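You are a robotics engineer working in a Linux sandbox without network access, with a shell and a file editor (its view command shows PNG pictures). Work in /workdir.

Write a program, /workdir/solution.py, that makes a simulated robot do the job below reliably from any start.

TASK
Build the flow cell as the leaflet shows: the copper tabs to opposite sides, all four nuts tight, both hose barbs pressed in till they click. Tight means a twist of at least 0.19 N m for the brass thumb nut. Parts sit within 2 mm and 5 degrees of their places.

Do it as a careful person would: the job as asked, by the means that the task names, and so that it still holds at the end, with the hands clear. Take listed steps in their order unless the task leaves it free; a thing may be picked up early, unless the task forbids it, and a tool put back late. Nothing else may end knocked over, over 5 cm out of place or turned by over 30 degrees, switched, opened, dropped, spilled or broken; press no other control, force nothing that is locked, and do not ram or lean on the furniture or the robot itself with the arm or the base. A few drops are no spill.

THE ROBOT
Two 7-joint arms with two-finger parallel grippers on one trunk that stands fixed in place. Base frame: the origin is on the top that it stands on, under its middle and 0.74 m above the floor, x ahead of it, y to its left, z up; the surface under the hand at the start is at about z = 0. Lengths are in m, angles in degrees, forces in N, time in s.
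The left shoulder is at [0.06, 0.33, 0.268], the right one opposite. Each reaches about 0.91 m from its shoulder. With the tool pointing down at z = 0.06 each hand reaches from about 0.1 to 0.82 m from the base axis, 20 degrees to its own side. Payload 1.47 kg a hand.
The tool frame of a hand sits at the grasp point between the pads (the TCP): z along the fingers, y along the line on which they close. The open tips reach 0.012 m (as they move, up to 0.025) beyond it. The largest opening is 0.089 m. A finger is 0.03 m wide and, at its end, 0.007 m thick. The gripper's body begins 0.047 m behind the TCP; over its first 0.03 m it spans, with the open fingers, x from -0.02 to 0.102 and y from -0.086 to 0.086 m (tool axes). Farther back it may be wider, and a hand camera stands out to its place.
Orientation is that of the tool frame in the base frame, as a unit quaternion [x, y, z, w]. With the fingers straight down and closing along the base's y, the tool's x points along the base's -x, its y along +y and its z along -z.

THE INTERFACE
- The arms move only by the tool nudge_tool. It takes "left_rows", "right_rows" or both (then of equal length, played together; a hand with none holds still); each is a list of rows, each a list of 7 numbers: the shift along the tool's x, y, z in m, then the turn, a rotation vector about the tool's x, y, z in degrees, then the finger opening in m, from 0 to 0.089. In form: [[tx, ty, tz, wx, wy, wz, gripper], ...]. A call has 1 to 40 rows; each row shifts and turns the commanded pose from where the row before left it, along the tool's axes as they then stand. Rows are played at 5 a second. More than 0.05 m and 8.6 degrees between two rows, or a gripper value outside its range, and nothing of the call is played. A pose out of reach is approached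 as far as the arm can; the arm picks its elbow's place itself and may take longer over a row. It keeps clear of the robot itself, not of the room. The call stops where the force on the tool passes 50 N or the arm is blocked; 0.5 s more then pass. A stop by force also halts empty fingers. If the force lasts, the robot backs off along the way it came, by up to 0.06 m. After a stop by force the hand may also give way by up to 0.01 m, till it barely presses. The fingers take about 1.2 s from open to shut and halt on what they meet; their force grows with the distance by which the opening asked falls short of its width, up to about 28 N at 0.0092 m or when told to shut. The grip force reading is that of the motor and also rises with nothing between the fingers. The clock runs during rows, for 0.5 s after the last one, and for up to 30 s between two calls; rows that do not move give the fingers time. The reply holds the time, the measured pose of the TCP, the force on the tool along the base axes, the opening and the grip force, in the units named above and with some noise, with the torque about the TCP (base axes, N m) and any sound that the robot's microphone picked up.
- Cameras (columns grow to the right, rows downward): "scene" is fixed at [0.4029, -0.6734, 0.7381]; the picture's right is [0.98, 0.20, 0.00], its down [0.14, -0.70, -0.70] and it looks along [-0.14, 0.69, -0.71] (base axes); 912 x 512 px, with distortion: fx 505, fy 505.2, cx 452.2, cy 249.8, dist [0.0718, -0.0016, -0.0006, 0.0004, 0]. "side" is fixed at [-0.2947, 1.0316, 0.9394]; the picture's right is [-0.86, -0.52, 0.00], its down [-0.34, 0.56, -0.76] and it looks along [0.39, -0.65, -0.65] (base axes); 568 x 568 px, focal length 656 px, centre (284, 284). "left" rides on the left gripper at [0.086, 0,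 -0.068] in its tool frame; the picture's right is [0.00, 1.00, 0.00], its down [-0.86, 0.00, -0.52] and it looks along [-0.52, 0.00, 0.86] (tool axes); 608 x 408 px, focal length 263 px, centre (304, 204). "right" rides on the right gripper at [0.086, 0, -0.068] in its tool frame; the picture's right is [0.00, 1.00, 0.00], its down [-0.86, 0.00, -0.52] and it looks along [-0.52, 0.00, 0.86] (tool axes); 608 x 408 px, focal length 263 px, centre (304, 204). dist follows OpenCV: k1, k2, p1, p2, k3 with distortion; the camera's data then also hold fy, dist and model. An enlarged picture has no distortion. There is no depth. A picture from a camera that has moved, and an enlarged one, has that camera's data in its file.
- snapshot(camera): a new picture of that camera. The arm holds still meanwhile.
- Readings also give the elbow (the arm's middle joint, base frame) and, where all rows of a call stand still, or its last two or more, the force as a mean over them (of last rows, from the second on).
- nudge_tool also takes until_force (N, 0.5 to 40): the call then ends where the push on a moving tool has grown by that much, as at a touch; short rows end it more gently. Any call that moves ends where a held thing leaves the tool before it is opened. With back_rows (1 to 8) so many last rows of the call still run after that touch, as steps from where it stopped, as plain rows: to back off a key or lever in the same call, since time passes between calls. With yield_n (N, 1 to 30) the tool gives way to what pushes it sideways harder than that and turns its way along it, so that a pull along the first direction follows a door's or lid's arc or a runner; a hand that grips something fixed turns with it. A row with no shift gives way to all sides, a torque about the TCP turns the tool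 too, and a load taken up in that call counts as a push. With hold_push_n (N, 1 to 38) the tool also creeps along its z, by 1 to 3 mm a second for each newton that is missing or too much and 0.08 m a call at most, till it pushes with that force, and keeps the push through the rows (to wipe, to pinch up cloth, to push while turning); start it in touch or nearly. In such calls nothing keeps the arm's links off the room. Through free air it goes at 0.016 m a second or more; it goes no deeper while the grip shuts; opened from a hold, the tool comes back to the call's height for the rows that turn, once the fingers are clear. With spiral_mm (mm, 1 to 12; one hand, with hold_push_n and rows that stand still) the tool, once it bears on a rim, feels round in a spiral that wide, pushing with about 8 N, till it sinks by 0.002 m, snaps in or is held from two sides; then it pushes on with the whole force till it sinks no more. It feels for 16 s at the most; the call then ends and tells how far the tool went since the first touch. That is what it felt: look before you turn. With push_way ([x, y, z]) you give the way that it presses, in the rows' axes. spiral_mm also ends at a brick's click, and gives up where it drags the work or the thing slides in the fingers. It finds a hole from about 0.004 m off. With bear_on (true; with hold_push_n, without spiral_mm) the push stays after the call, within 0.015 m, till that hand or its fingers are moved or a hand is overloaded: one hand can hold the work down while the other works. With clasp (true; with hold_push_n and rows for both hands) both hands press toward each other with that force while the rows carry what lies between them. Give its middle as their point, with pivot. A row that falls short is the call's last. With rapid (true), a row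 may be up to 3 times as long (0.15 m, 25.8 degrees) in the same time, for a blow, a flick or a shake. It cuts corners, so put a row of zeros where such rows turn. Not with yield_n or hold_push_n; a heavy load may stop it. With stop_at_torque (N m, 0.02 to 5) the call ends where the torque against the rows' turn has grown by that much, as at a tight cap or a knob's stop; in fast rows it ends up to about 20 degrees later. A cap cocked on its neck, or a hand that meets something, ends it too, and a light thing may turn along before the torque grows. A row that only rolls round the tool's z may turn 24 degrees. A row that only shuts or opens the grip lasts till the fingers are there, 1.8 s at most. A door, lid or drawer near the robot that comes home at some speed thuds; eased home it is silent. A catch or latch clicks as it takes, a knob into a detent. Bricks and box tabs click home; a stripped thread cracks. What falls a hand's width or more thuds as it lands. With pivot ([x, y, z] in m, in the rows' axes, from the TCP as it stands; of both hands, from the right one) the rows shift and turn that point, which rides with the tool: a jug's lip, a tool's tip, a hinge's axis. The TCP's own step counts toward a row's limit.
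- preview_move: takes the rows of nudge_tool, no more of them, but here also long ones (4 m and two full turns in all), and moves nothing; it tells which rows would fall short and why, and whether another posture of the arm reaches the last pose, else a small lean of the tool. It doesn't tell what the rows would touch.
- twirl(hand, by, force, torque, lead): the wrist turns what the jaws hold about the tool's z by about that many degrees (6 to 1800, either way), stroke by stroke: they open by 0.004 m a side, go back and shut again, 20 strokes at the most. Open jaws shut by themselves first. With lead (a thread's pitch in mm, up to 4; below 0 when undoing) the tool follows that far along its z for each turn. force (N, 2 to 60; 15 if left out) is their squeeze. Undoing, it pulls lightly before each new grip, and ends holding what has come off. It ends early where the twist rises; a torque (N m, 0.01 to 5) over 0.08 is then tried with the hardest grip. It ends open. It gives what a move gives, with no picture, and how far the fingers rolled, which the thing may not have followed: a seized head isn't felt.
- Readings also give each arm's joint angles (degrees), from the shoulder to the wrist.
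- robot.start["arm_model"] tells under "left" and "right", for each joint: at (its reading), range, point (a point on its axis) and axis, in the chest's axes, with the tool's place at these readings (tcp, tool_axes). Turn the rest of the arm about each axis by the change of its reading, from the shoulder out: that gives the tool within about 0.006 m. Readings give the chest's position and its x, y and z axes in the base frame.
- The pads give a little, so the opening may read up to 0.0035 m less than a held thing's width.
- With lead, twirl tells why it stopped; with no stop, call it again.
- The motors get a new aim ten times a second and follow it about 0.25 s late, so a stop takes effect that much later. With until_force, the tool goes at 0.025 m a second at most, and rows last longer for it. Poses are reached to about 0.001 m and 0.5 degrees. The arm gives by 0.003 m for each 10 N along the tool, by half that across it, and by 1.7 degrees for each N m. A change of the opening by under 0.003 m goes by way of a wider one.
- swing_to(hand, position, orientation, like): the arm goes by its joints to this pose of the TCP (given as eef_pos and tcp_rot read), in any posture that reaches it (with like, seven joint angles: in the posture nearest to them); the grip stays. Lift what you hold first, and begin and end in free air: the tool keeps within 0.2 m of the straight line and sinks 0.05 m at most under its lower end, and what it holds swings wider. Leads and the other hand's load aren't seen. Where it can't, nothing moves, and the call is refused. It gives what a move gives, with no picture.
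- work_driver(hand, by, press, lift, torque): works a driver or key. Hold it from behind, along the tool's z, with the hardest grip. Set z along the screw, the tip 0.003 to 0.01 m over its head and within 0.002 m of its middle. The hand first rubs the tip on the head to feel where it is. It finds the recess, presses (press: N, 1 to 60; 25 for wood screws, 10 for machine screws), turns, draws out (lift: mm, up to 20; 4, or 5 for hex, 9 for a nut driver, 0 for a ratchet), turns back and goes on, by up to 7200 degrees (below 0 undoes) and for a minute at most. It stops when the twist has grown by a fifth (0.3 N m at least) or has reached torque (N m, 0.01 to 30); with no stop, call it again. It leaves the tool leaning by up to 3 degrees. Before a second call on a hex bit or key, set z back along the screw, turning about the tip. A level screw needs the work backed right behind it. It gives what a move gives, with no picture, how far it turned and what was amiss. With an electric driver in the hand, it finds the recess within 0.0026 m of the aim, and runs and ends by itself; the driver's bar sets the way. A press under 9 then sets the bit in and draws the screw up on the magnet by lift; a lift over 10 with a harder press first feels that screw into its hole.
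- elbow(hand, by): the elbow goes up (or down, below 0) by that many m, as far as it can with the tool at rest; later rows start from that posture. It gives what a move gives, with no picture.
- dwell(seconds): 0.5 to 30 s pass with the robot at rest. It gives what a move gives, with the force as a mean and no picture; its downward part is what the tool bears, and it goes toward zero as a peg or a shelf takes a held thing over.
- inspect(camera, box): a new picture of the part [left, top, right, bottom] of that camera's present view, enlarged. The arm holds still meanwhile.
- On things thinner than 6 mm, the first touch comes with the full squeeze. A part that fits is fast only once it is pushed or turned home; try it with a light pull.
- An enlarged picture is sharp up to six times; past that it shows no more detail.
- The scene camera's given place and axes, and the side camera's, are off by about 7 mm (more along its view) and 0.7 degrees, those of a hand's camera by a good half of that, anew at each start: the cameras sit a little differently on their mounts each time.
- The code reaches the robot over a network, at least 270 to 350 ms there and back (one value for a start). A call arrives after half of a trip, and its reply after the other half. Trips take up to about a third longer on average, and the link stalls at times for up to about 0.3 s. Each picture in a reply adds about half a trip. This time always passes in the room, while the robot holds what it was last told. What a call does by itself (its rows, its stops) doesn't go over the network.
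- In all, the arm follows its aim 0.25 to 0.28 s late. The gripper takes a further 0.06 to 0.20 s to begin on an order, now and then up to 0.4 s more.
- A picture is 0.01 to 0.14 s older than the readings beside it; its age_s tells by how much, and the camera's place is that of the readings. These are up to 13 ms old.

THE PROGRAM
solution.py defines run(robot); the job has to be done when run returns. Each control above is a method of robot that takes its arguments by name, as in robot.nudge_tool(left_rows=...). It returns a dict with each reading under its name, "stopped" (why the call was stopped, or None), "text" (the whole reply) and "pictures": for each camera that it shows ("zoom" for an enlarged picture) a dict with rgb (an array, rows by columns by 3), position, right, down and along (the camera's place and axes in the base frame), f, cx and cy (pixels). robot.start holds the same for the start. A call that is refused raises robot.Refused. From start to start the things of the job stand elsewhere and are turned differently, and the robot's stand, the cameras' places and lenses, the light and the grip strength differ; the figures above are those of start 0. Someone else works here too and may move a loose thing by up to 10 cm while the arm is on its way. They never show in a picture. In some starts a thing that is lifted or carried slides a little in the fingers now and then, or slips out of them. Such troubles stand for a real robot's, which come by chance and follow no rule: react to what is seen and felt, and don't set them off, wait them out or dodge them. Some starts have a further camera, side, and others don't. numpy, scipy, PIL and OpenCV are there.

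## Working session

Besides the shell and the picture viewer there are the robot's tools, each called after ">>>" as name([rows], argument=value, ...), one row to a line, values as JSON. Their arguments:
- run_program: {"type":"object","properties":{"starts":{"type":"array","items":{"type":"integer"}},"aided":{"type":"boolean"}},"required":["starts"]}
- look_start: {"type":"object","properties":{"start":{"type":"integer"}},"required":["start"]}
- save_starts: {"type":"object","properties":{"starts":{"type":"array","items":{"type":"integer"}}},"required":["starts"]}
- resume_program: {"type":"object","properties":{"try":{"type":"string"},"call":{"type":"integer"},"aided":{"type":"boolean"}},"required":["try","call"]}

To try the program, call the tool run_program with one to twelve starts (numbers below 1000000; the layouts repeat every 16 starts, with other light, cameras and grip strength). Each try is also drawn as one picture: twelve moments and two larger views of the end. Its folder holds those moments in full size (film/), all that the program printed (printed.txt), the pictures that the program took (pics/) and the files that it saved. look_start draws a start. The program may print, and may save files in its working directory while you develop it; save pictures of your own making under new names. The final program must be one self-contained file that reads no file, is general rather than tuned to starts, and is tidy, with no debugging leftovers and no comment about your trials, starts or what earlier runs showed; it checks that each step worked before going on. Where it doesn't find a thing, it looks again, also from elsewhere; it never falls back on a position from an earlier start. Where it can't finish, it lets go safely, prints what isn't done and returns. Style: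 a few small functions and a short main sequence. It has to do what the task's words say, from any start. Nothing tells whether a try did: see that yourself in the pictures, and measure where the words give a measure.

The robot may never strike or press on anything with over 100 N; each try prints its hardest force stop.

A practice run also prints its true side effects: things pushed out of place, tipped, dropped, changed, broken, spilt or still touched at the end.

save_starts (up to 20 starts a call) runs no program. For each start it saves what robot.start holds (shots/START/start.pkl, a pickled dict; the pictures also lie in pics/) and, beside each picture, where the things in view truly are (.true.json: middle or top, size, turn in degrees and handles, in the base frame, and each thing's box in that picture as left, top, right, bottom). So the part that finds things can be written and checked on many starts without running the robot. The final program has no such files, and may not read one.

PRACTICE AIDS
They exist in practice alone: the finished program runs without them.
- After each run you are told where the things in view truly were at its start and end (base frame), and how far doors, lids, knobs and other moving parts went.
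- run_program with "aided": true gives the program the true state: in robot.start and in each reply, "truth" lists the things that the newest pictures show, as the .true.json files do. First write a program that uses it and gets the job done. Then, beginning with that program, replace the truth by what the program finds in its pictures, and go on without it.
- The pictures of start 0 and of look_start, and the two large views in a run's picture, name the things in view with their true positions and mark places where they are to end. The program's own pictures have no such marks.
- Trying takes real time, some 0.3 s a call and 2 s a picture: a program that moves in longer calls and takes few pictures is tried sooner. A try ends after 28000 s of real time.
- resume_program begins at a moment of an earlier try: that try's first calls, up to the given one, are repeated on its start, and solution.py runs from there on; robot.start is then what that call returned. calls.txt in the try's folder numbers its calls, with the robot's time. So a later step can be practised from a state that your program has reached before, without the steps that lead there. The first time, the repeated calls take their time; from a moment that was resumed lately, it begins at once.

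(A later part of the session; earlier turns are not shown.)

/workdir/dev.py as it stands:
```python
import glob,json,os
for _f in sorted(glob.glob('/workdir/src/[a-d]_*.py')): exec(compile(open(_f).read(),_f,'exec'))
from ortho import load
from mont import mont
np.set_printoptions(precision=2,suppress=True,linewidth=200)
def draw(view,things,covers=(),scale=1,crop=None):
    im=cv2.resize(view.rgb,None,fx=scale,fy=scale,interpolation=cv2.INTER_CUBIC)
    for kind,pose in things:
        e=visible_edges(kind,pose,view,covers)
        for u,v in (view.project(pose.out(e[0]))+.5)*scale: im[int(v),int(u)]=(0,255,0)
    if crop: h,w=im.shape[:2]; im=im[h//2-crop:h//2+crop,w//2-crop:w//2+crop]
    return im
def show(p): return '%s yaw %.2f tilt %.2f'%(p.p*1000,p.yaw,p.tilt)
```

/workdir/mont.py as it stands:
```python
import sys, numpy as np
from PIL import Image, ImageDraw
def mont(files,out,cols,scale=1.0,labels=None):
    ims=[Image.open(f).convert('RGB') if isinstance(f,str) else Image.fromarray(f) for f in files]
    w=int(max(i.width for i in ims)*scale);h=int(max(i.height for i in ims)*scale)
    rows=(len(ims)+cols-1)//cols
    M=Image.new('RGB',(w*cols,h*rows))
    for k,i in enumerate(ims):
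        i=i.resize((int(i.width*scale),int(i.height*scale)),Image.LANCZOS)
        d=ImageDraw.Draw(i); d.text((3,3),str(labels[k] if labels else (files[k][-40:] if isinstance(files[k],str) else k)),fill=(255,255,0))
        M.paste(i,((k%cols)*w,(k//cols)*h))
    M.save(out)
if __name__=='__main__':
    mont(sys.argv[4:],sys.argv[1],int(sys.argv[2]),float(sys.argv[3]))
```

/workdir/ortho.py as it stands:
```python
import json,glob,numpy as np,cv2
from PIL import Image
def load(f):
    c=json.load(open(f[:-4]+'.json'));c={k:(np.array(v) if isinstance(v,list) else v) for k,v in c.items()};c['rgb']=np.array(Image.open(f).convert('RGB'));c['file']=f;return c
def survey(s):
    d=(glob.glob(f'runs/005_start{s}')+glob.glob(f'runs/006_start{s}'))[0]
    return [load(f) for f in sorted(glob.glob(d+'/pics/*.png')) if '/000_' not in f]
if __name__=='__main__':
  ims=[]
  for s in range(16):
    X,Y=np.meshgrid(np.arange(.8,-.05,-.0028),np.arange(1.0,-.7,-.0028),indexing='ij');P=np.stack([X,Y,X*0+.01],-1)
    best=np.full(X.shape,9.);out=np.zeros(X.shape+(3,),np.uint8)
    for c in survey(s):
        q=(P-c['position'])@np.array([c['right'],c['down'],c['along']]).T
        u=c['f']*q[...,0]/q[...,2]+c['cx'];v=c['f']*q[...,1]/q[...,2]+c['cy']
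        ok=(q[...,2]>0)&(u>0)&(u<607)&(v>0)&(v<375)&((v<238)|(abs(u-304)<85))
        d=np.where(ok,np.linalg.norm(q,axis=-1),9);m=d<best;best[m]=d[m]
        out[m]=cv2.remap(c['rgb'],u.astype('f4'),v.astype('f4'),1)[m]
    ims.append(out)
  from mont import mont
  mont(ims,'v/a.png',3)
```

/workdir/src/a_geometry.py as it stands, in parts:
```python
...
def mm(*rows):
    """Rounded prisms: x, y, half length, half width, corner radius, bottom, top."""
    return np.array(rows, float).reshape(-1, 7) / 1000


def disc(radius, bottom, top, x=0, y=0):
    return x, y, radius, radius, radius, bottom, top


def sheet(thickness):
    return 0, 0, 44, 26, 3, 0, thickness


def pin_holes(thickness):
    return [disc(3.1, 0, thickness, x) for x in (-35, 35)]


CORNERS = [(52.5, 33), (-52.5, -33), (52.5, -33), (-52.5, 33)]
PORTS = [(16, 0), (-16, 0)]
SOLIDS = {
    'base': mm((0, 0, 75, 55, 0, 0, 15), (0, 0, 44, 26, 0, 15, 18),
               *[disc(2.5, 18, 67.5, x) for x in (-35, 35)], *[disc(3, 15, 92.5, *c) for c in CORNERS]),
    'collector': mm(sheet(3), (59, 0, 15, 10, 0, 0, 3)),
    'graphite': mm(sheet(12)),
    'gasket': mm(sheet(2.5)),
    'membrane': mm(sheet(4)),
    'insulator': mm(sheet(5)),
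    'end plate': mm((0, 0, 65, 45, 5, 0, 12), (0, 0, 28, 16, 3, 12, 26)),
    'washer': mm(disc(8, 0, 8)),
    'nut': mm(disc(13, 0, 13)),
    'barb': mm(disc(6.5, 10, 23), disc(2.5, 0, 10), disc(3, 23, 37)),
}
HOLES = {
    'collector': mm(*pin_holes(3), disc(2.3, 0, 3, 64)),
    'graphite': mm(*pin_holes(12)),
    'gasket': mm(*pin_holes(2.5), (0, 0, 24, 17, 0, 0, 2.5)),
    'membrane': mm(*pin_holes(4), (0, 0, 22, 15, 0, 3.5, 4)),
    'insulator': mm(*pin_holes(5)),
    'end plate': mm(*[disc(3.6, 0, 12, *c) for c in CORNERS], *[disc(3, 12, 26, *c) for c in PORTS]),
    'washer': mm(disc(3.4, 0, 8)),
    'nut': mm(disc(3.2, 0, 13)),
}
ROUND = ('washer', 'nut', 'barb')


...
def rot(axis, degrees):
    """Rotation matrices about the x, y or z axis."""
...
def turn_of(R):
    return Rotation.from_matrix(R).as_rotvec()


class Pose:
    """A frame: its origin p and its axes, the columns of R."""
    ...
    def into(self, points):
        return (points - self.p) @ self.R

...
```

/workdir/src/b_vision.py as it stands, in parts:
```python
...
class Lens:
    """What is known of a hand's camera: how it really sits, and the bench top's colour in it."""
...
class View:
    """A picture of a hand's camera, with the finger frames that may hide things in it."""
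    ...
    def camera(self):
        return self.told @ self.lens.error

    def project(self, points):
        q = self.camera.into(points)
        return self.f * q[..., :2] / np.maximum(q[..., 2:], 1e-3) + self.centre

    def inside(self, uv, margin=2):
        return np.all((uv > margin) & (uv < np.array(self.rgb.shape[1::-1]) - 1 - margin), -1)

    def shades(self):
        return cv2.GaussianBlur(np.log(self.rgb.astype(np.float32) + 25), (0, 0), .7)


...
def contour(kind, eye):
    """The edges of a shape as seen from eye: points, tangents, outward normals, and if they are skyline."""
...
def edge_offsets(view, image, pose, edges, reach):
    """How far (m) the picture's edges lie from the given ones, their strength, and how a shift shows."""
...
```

View /workdir/v/a.png

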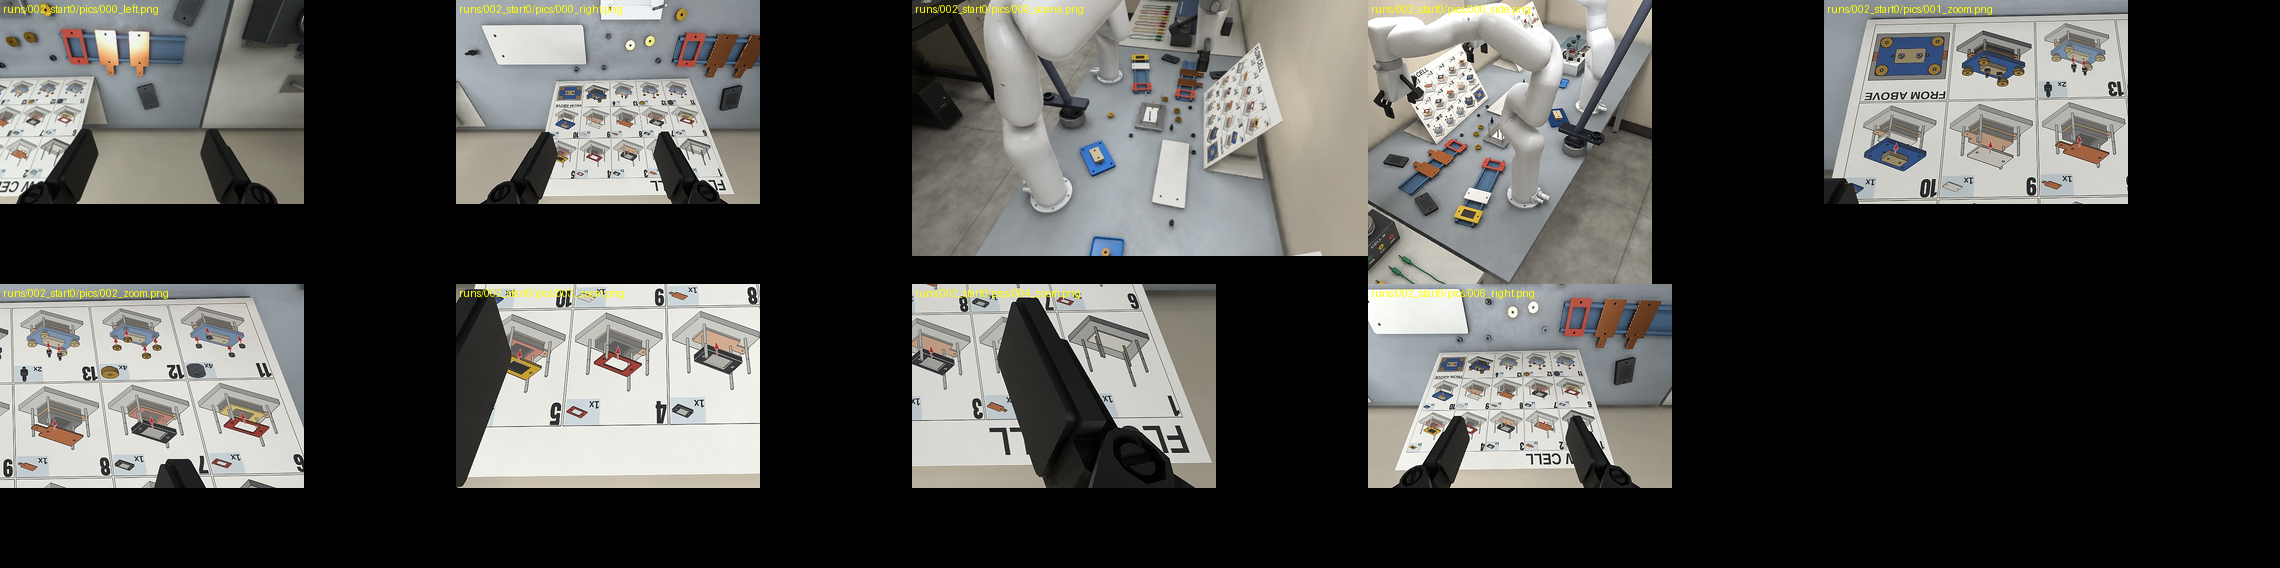

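```bash
cd /workdir && python3 - <<'E'
import re
s=open('src/a_geometry.py').read()
a=s.index('def pin_holes'); b=s.index("ROUND =")
s=s[:a]+'''def pin_holes(thickness):
    return [disc(2.9, 0, thickness, *pin) for pin in PINS]


PINS = [(35.2, 0), (-35.2, 0)]
STUDS = [(52.4, 33.2), (-52.4, -33.2), (52.4, -33.2), (-52.4, 33.2)]
PORTS = [(17, 0), (-17, 0)]
SOLIDS = {
    'base': mm((0, 0, 75, 54.2, 0, 0, 15), (0, 0, 44, 26, 0, 15, 18),
               *[disc(2.4, 18, 68, *pin) for pin in PINS], *[disc(3, 15, 93.5, *stud) for stud in STUDS]),
    'collector': mm(sheet(3), (59, 0, 15, 10, 0, 0, 3)),
    'graphite': mm(sheet(12)),
    'gasket': mm(sheet(2.5)),
    'membrane': mm(sheet(4)),
    'insulator': mm(sheet(5)),
    'end plate': mm((0, 0, 65, 45, 5, 0, 12), (0, 0, 26.5, 16.6, 3, 12, 26)),
    'washer': mm(disc(8, 0, 8)),
    'nut': mm(disc(12.8, 0, 13)),
    'barb': mm(disc(6.9, 9, 22), disc(2.3, 0, 9), disc(3.2, 22, 36)),
}
HOLES = {
    'collector': mm(*pin_holes(3), disc(2, 0, 3, 65)),
    'graphite': mm(*pin_holes(12)),
    'gasket': mm(*pin_holes(2.5), (0, 0, 25, 17, 0, 0, 2.5)),
    'membrane': mm(*pin_holes(4), (0, 0, 23, 15, 0, 3.5, 4)),
    'insulator': mm(*pin_holes(5)),
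    'end plate': mm(*pin_holes(12), *[disc(3.7, 0, 12, *stud) for stud in STUDS], *[disc(2.7, 12, 26, *port) for port in PORTS]),
    'washer': mm(disc(3.4, 0, 8)),
    'nut': mm(disc(3.3, 0, 13)),
}
'''+s[b:]
open('src/a_geometry.py','w').write(s)
E
cat > t2.py <<'E'
exec(open('dev.py').read())
f=[x for x in sorted(glob.glob('runs/007_start0/pics/*.png')) if '/000_' not in x];tags=open('runs/007_start0/tags.txt').read().split()
L={'l':Lens(),'r':Lens()}
V={}
for i,(x,t) in enumerate(zip(f,tags)): V.setdefault(t+('R' if i>25 else ''),[]).append(View(load(x),L['r' if i>25 else 'l']))
ims=[]
for k,h in(('base','l'),('baseR','r')):
    pose=Pose([.309,.0795,0],rot('z',90))
    for r in((.008,.006,.005,.004,.003),(.004,.003,.003,.002),FINE,FINE,FINE):
        pose,sh=fit('base',pose,V[k],FLAT,r,lens=L[h])
        print(show(pose),round(sh,2),L[h].error.p*1e3,np.degrees(turn_of(L[h].error.R)))
    ims.append(draw(V[k][0],[('base',pose)]))
for t,kind,p,yaw in(('endR','end plate',[.155,-.167,0],130),('barb','barb',[.3995,.0254,0],0)):
    pose,sh=fit(kind,Pose(p,rot('z',yaw)),V[t],FLAT,(.004,.003,.003)+FINE);print(show(pose),sh)
    ims+=[draw(v,[(kind,pose)]) for v in V[t]]
mont(ims,'v/a.png',3,1)
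E
python3 t2.py
```

```text
[309.34  79.65  -0.  ] yaw 90.34 tilt 0.00 0.78 [2.31 0.16 1.66] [-0.16 -0.11 -0.24]
[309.34  79.63  -0.  ] yaw 90.32 tilt 0.00 0.81 [2.47 0.07 1.8 ] [-0.18 -0.14 -0.24]
[309.34  79.62  -0.  ] yaw 90.09 tilt 0.00 0.84 [ 3.16 -0.07  2.  ] [-0.21 -0.28 -0.05]
[309.34  79.62  -0.  ] yaw 90.09 tilt 0.00 0.84 [ 3.16 -0.07  2.  ] [-0.21 -0.28 -0.05]
[309.34  79.62  -0.  ] yaw 90.09 tilt 0.00 0.84 [ 3.16 -0.07  2.  ] [-0.21 -0.28 -0.05]
[309.46  80.05   0.  ] yaw 90.01 tilt 0.00 0.74 [ 2.86 -0.75 -5.91] [ 0.79 -0.15  0.16]
[309.46  80.02   0.  ] yaw 89.97 tilt 0.00 0.78 [ 2.98 -1.16 -5.71] [ 0.71 -0.18  0.2 ]
[309.49  79.97   0.  ] yaw 90.01 tilt 0.00 0.84 [ 2.81 -1.4  -5.56] [ 0.67 -0.14  0.17]
[309.49  79.97   0.  ] yaw 90.01 tilt 0.00 0.84 [ 2.82 -1.4  -5.56] [ 0.67 -0.14  0.17]
[309.49  79.97   0.01] yaw 90.01 tilt 0.00 0.84 [ 2.82 -1.41 -5.56] [ 0.67 -0.14  0.17]
[ 155.2 -167.2   -0. ] yaw 129.60 tilt 0.00 0.6785714285714286
[400.24  24.29  -0.  ] yaw 0.50 tilt 0.00 0.6052631578947368
```

View /workdir/v/a.png

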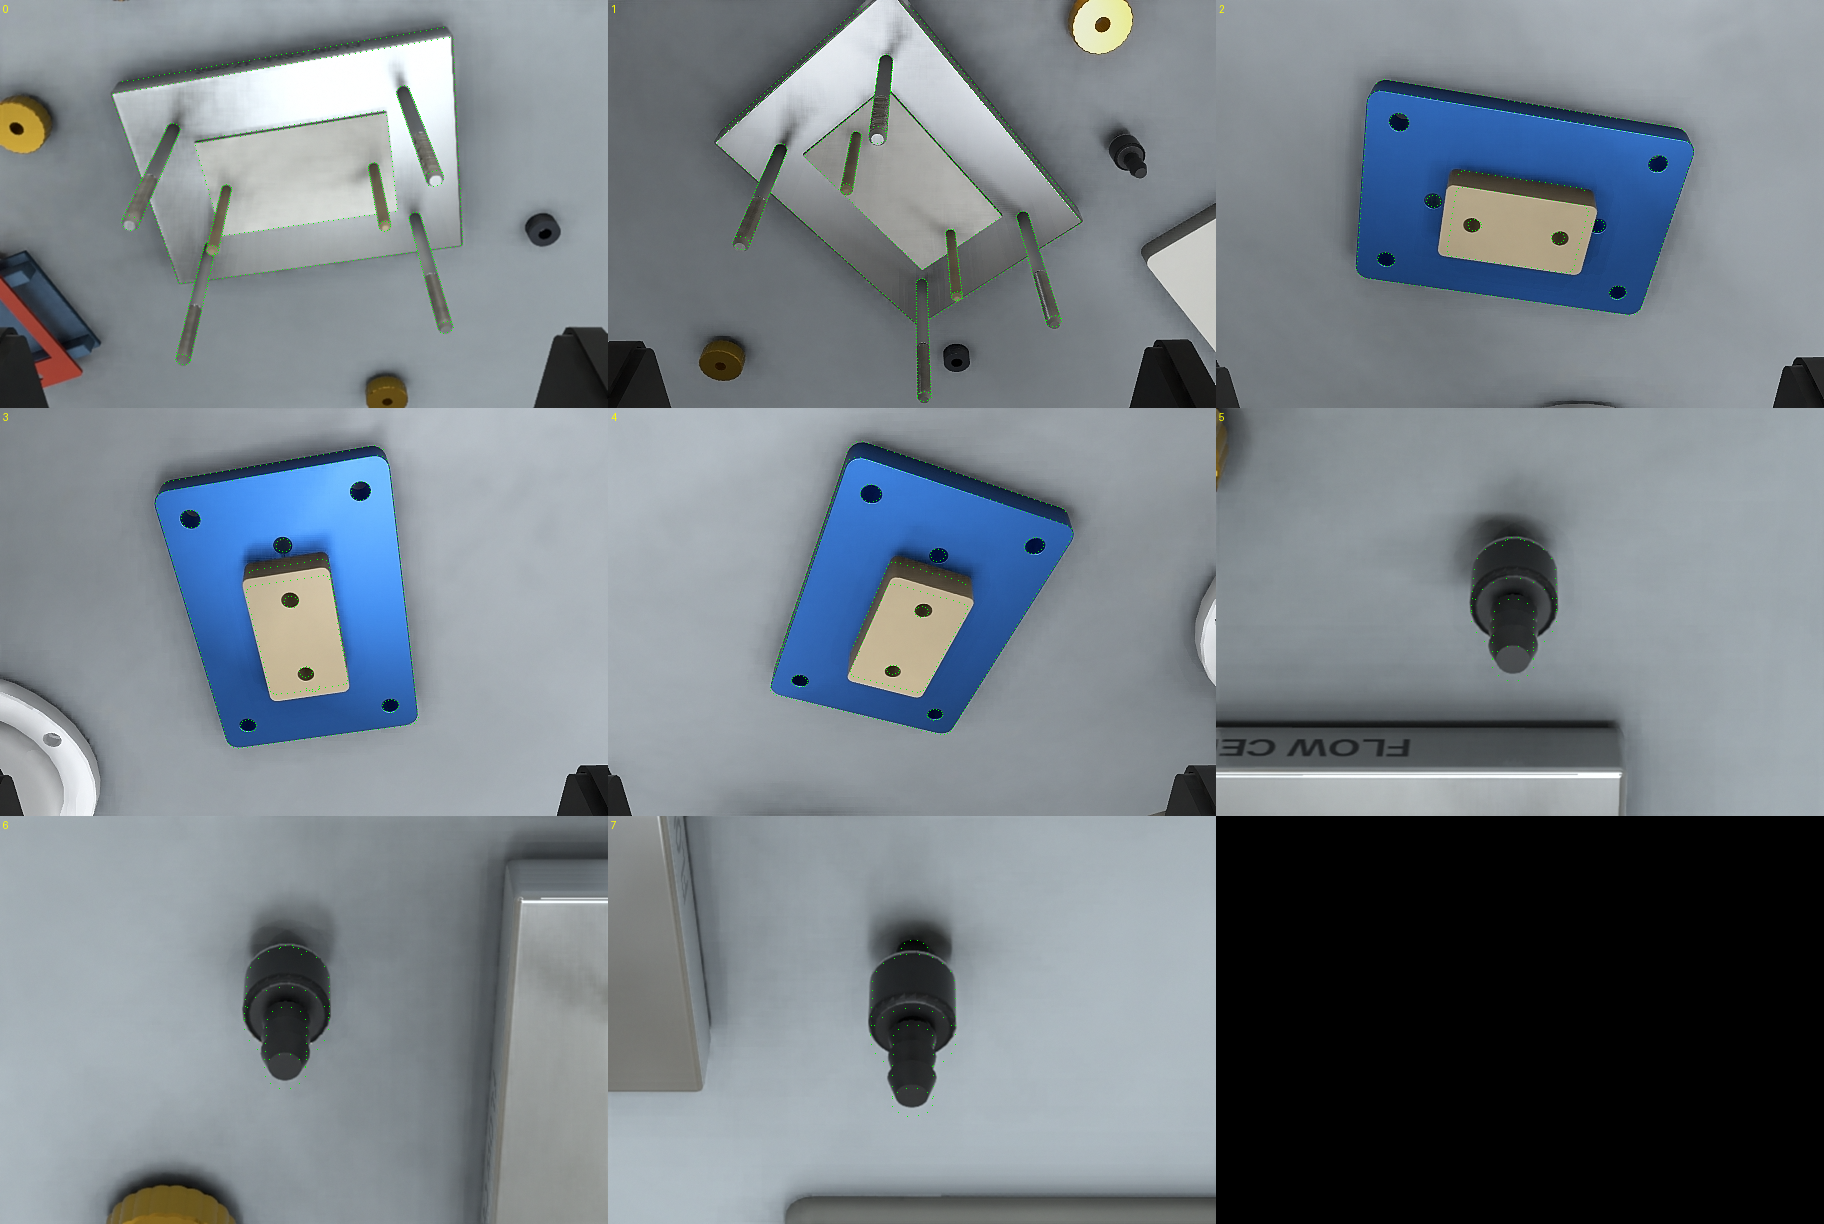

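```bash
cd /workdir && cat > t3.py <<'E'
exec(open('t2.py').read().split("for t,kind,p,yaw")[0].replace("        print(show","        (show"))
for vs in V.values():
    for v in vs: v.sh=v.shades()
def dims(kind,pose,views,free,lens=None,give=FREE,n=30):
    for it in range(4):
        pose,sh=fit(kind,pose,views,give,(.001,.0006,.0005),lens=lens)
        for name,(tab,idx) in free.items():
            T=tab[kind];best=[];base=T.copy();ds=np.arange(-n,n+1)*1e-4 if it==0 else np.arange(-6,7)*1e-4
            for d in ds:
                T[:]=base
                for (i,j) in idx: T[i,j]=base[i,j]+d*(np.sign(base[i,j]) if j<2 else 1)
                s=0
                if T[:,2:5].min()<0: best.append(0);continue
                for v in views:
                    e=contour(kind,pose.into(v.camera.p));ok=v.inside(v.project(pose.out(e[0])));e=[c[ok] for c in e]
                    o,st,_,px=edge_offsets(v,v.sh,pose,e,.0006);s+=np.mean(np.minimum(st/.15,1)*np.exp(-(o/.00025)**2))
                best.append(s)
            d=ds[np.argmax(np.convolve(best,[1,2,1],'same'))];T[:]=base
            for (i,j) in idx: T[i,j]=base[i,j]+d*(np.sign(base[i,j]) if j<2 else 1)
    print(kind,show(pose),round(sh,2),{n:round(abs(t[kind][ix[0]])*1000,1) for n,(t,ix) in free.items()});return pose
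S,H=SOLIDS,HOLES;rr=lambda rows:[(i,j) for i in rows for j in(2,3,4)]
ims=[]
S['end plate'][1,2]=.029
pose,sh=fit('end plate',Pose([.155,-.167,0],rot('z',130)),V['endR'],FLAT)
pose=dims('end plate',pose,V['endR'],dict(ba=(S,[(1,2)]),bb=(S,[(1,3)]),bt=(S,[(1,6)]),a=(S,[(0,2)]),b=(S,[(0,3)]),r=(S,[(0,4)]),t=(S,[(0,6),(1,5)]),px=(H,[(6,0),(7,0)]),pr=(H,rr((6,7))),pz=(H,[(6,6),(7,6)]),hx=(H,[(i,0) for i in range(2,6)]),hy=(H,[(i,1) for i in range(2,6)]),hr=(H,rr(range(2,6))),gx=(H,[(0,0),(1,0)]),gr=(H,rr((0,1)))),give=FLAT,n=20)
ims+=[draw(v,[('end plate',pose)],scale=2,crop=400) for v in V['endR']]
S['barb']=mm(disc(6.9,9,21),disc(2.3,0,9),disc(3.1,21,31),disc(2.6,31,34))
pose,sh=fit('barb',Pose([.3995,.0254,0]),V['barb'],FLAT)
pose=dims('barb',pose,V['barb'],dict(r=(S,rr([0])),z0=(S,[(0,5),(1,6)]),z1=(S,[(0,6),(2,5)]),r1=(S,rr([1])),r2=(S,rr([2])),z2=(S,[(2,6),(3,5)]),r3=(S,rr([3])),z3=(S,[(3,6)])),give=FLAT,n=15)
for v in V['barb']: v.rgb=np.clip((v.rgb/255.)**.5*255,0,255).astype('u1')
ims+=[draw(v,[('barb',pose)],scale=4,crop=400) for v in V['barb']]
mont(ims,'v/a.png',3,.75)
E
python3 t3.py
```

```text
end plate [ 155.04 -167.31   -0.01] yaw 129.56 tilt 0.00 0.82 {'ba': np.float64(30.0), 'bb': np.float64(17.0), 'bt': np.float64(26.1), 'a': np.float64(65.2), 'b': np.float64(45.2), 'r': np.float64(6.5), 't': np.float64(12.3), 'px': np.float64(17.2), 'pr': np.float64(2.7), 'pz': np.float64(26.1), 'hx': np.float64(52.1), 'hy': np.float64(33.2), 'hr': np.float64(3.8), 'gx': np.float64(36.2), 'gr': np.float64(2.8)}
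barb [400.17  24.27  -0.  ] yaw -5.77 tilt 0.00 0.78 {'r': np.float64(7.1), 'z0': np.float64(9.0), 'z1': np.float64(21.3), 'r1': np.float64(2.6), 'r2': np.float64(3.8), 'z2': np.float64(30.6), 'r3': np.float64(2.6), 'z3': np.float64(34.6)}
```

View /workdir/v/a.png

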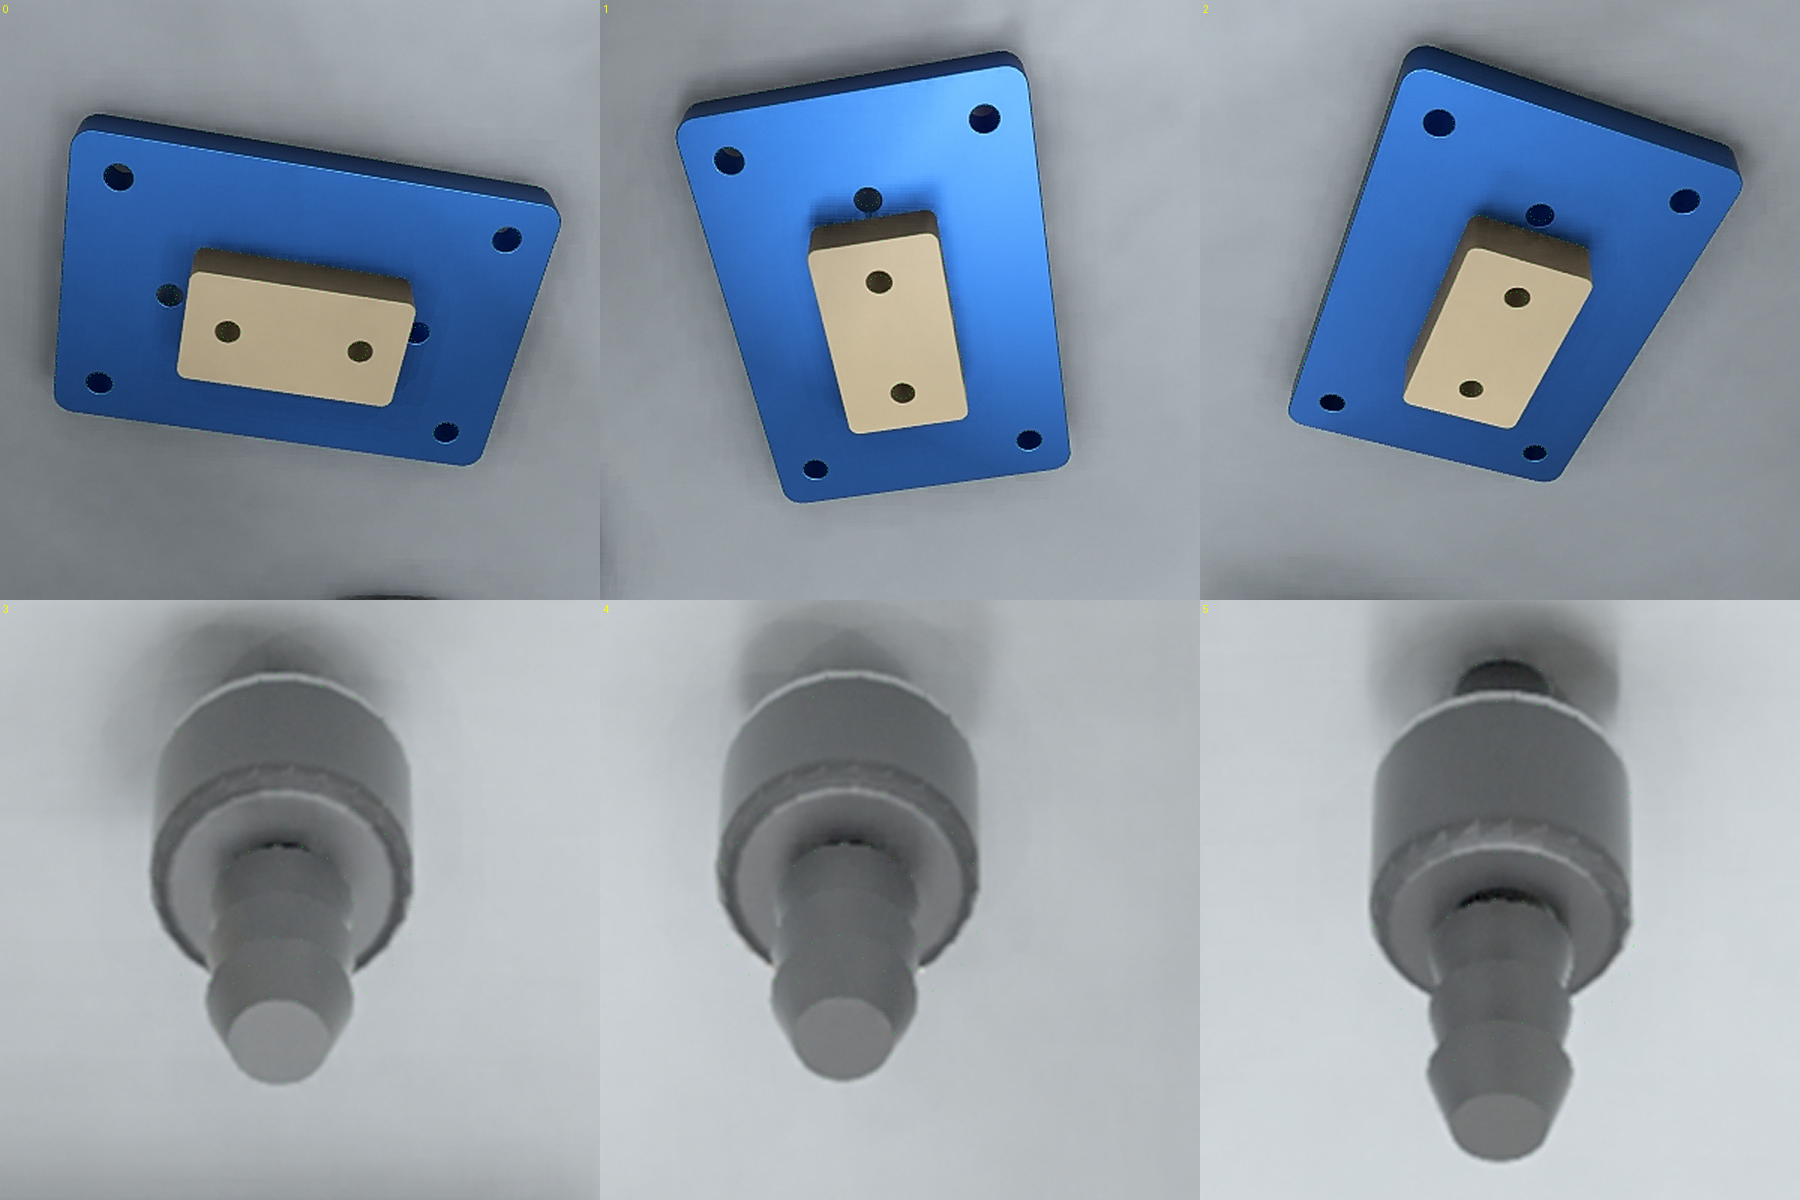

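```bash
cd /workdir && python3 - <<'E'
s=open('src/a_geometry.py').read()
s=s.replace("mm((0, 0, 65, 45, 5, 0, 12), (0, 0, 26.5, 16.6, 3, 12, 26))","mm((0, 0, 65, 45, 6, 0, 12), (0, 0, 30, 17, 3, 12, 26))")
s=s.replace("mm(disc(6.9, 9, 22), disc(2.3, 0, 9), disc(3.2, 22, 36))","mm(disc(7, 9, 21), disc(2.6, 0, 9), disc(3.6, 21, 30.6), disc(2.6, 30.6, 34.5))")
open('src/a_geometry.py','w').write(s)
E
cat > t4.py <<'E'
exec(open('t3.py').read().split("ims=[]\nS[")[0])
for k,h in(('base','l'),('baseR','r')):
    pose,sh=fit('base',Pose([.3094,.0797,0],rot('z',90)),V[k],FLAT,lens=L[h])
    pose=dims('base',pose,V[k],dict(a=(S,[(0,2)]),b=(S,[(0,3)]),top=(S,[(0,6),(1,5)]),pa=(S,[(1,2)]),pb=(S,[(1,3)]),ptop=(S,[(1,6)]),px=(S,[(2,0),(3,0)]),pr=(S,rr((2,3))),pt=(S,[(2,6),(3,6)]),sx=(S,[(i,0) for i in range(4,8)]),sy=(S,[(i,1) for i in range(4,8)]),sr=(S,rr(range(4,8))),st=(S,[(i,6) for i in range(4,8)])),L[h],FLAT,15)
for t,kind,p,yaw in(('coll','collector',[.443,.4215,.014],-2),('graph','graphite',[.34,.547,0],158),('gask','gasket',[.438,.251,.014],-2),('memb','membrane',[.179,.512,.014],13),('insul','insulator',[.198,.429,.014],13)):
    pose,sh=fit(kind,Pose(p,rot('z',yaw)),V[t])
    fr=dict(a=(S,[(0,2)]),b=(S,[(0,3)]),r=(S,[(0,4)]),hx=(H,[(0,0),(1,0)]),hr=(H,rr([0,1])))
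    pose=dims(kind,pose,V[t],fr,n=15)
E
python3 t4.py | sed 's/np.float64//g'
```

```text
base [309.33  79.72  -0.  ] yaw 90.27 tilt 0.00 0.88 {'a': (74.5), 'b': (54.2), 'top': (14.3), 'pa': (44.3), 'pb': (26.1), 'ptop': (17.6), 'px': (35.3), 'pr': (2.3), 'pt': (67.5), 'sx': (52.4), 'sy': (33.2), 'sr': (2.9), 'st': (93.1)}
base [309.51  79.96   0.  ] yaw 89.86 tilt 0.00 0.83 {'a': (75.3), 'b': (54.2), 'top': (14.7), 'pa': (44.1), 'pb': (26.0), 'ptop': (18.6), 'px': (35.4), 'pr': (2.4), 'pt': (68.9), 'sx': (52.4), 'sy': (33.3), 'sr': (3.0), 'st': (93.7)}
collector [442.72 420.45  12.8 ] yaw -1.70 tilt 0.23 0.94 {'a': (44.1), 'b': (26.0), 'r': (2.9), 'hx': (35.2), 'hr': (2.9)}
graphite [339.23 546.48  -0.74] yaw 158.12 tilt 0.27 0.97 {'a': (44.0), 'b': (26.0), 'r': (2.8), 'hx': (35.2), 'hr': (2.9)}
gasket [437.31 250.76  13.19] yaw -1.66 tilt 0.12 0.99 {'a': (44.1), 'b': (26.2), 'r': (3.3), 'hx': (35.2), 'hr': (2.9)}
membrane [178.19 511.67  13.27] yaw 13.40 tilt 0.04 0.98 {'a': (44.1), 'b': (26.2), 'r': (3.3), 'hx': (35.2), 'hr': (2.9)}
insulator [197.28 429.06  13.31] yaw 13.34 tilt 0.23 0.96 {'a': (44.1), 'b': (26.2), 'r': (3.2), 'hx': (35.1), 'hr': (2.8)}
```

```bash
cd /workdir && python3 - <<'E'
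import pickle,numpy as np
for s in (0,3,7,12):
    d=pickle.load(open(f'shots/{s}/start.pkl','rb'))
    print(s,d['chest position'],d['arm_model']['left']['point'][:2],d['arm_model']['left']['range'],d['arm_model']['right']['range'],[ (k,p['f'],p['cx'],p['cy'],p['rgb'].shape) for k,p in d['pictures'].items()])
print(d.keys()); print(d['pictures']['left'].keys())
E
cat runs/007_start0/calls.txt | head -12 | cut -c1-200; ls runs/007_start0
```

```text
0 [0.0002, -0.0001, 0.268] [[0.06, 0.33, 0.0], [0.06, 0.33, 0.0]] [[-175.0, 175.0], [-116.0, 118.0], [-175.0, 175.0], [-3.0, 181.0], [-175.0, 175.0], [-95.0, 178.0], [-175.0, 175.0]] [[-175.0, 175.0], [-116.0, 118.0], [-175.0, 175.0], [-3.0, 181.0], [-175.0, 175.0], [-95.0, 178.0], [-175.0, 175.0]] [('scene', 505.0, 452.2, 249.8, (512, 912, 3)), ('right', 263.4, 304.0, 204.0, (408, 608, 3)), ('left', 263.4, 304.0, 204.0, (408, 608, 3)), ('side', 656.2, 284.0, 284.0, (568, 568, 3))]
3 [-0.0001, 0.0001, 0.268] [[0.06, 0.33, 0.0], [0.06, 0.33, 0.0]] [[-175.0, 175.0], [-116.0, 118.0], [-175.0, 175.0], [-3.0, 181.0], [-175.0, 175.0], [-95.0, 178.0], [-175.0, 175.0]] [[-175.0, 175.0], [-116.0, 118.0], [-175.0, 175.0], [-3.0, 181.0], [-175.0, 175.0], [-95.0, 178.0], [-175.0, 175.0]] [('scene', 598.9, 452.2, 249.8, (512, 912, 3)), ('right', 263.4, 304.0, 204.0, (408, 608, 3)), ('left', 263.4, 304.0, 204.0, (408, 608, 3)), ('side', 606.8, 284.0, 284.0, (568, 568, 3))]
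7 [0.0001, -0.0002, 0.268] [[0.06, 0.33, 0.0], [0.06, 0.33, 0.0]] [[-175.0, 175.0], [-116.0, 118.0], [-175.0, 175.0], [-3.0, 181.0], [-175.0, 175.0], [-95.0, 178.0], [-175.0, 175.0]] [[-175.0, 175.0], [-116.0, 118.0], [-175.0, 175.0], [-3.0, 181.0], [-175.0, 175.0], [-95.0, 178.0], [-175.0, 175.0]] [('scene', 693.4, 452.2, 249.8, (512, 912, 3)), ('right', 263.4, 304.0, 204.0, (408, 608, 3)), ('left', 263.4, 304.0, 204.0, (408, 608, 3)), ('side', 675.7, 284.0, 284.0, (568, 568, 3))]
12 [0.0, -0.0001, 0.2679] [[0.06, 0.33, 0.0], [0.06, 0.33, 0.0]] [[-175.0, 175.0], [-116.0, 118.0], [-175.0, 175.0], [-3.0, 181.0], [-175.0, 175.0], [-95.0, 178.0], [-175.0, 175.0]] [[-175.0, 175.0], [-116.0, 118.0], [-175.0, 175.0], [-3.0, 181.0], [-175.0, 175.0], [-95.0, 178.0], [-175.0, 175.0]] [('scene', 693.4, 452.2, 249.8, (512, 912, 3)), ('right', 263.4, 304.0, 204.0, (408, 608, 3)), ('left', 263.4, 304.0, 204.0, (408, 608, 3)), ('side', 770.8, 284.0, 284.0, (568, 568, 3))]
dict_keys(['stopped', 'text', 'time', 'left_eef_pos', 'left_tcp_rot', 'left_ft_force', 'left_wrist_torque', 'left_gripper_width', 'left_gripper_force', 'left_joint angles', 'left_elbow', 'right_eef_pos', 'right_tcp_rot', 'right_ft_force', 'right_wrist_torque', 'right_gripper_width', 'right_gripper_force', 'right_joint angles', 'right_elbow', 'chest position', 'chest axes', 'pictures', 'arm_model'])
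dict_keys(['position', 'right', 'down', 'along', 'f', 'cx', 'cy', 'age_s', 'rgb'])
1 3.8 s swing_to
2 7.2 s swing_to
3 7.5 s inspect
4 9.8 s swing_to
5 10.1 s inspect
6 14.2 s swing_to
7 14.5 s inspect
8 16.5 s swing_to
9 16.9 s inspect
10 19.9 s swing_to
11 20.2 s inspect
12 22.7 s swing_to
calls.txt
film
film.png
pics
printed.txt
solution.py
tags.txt
```

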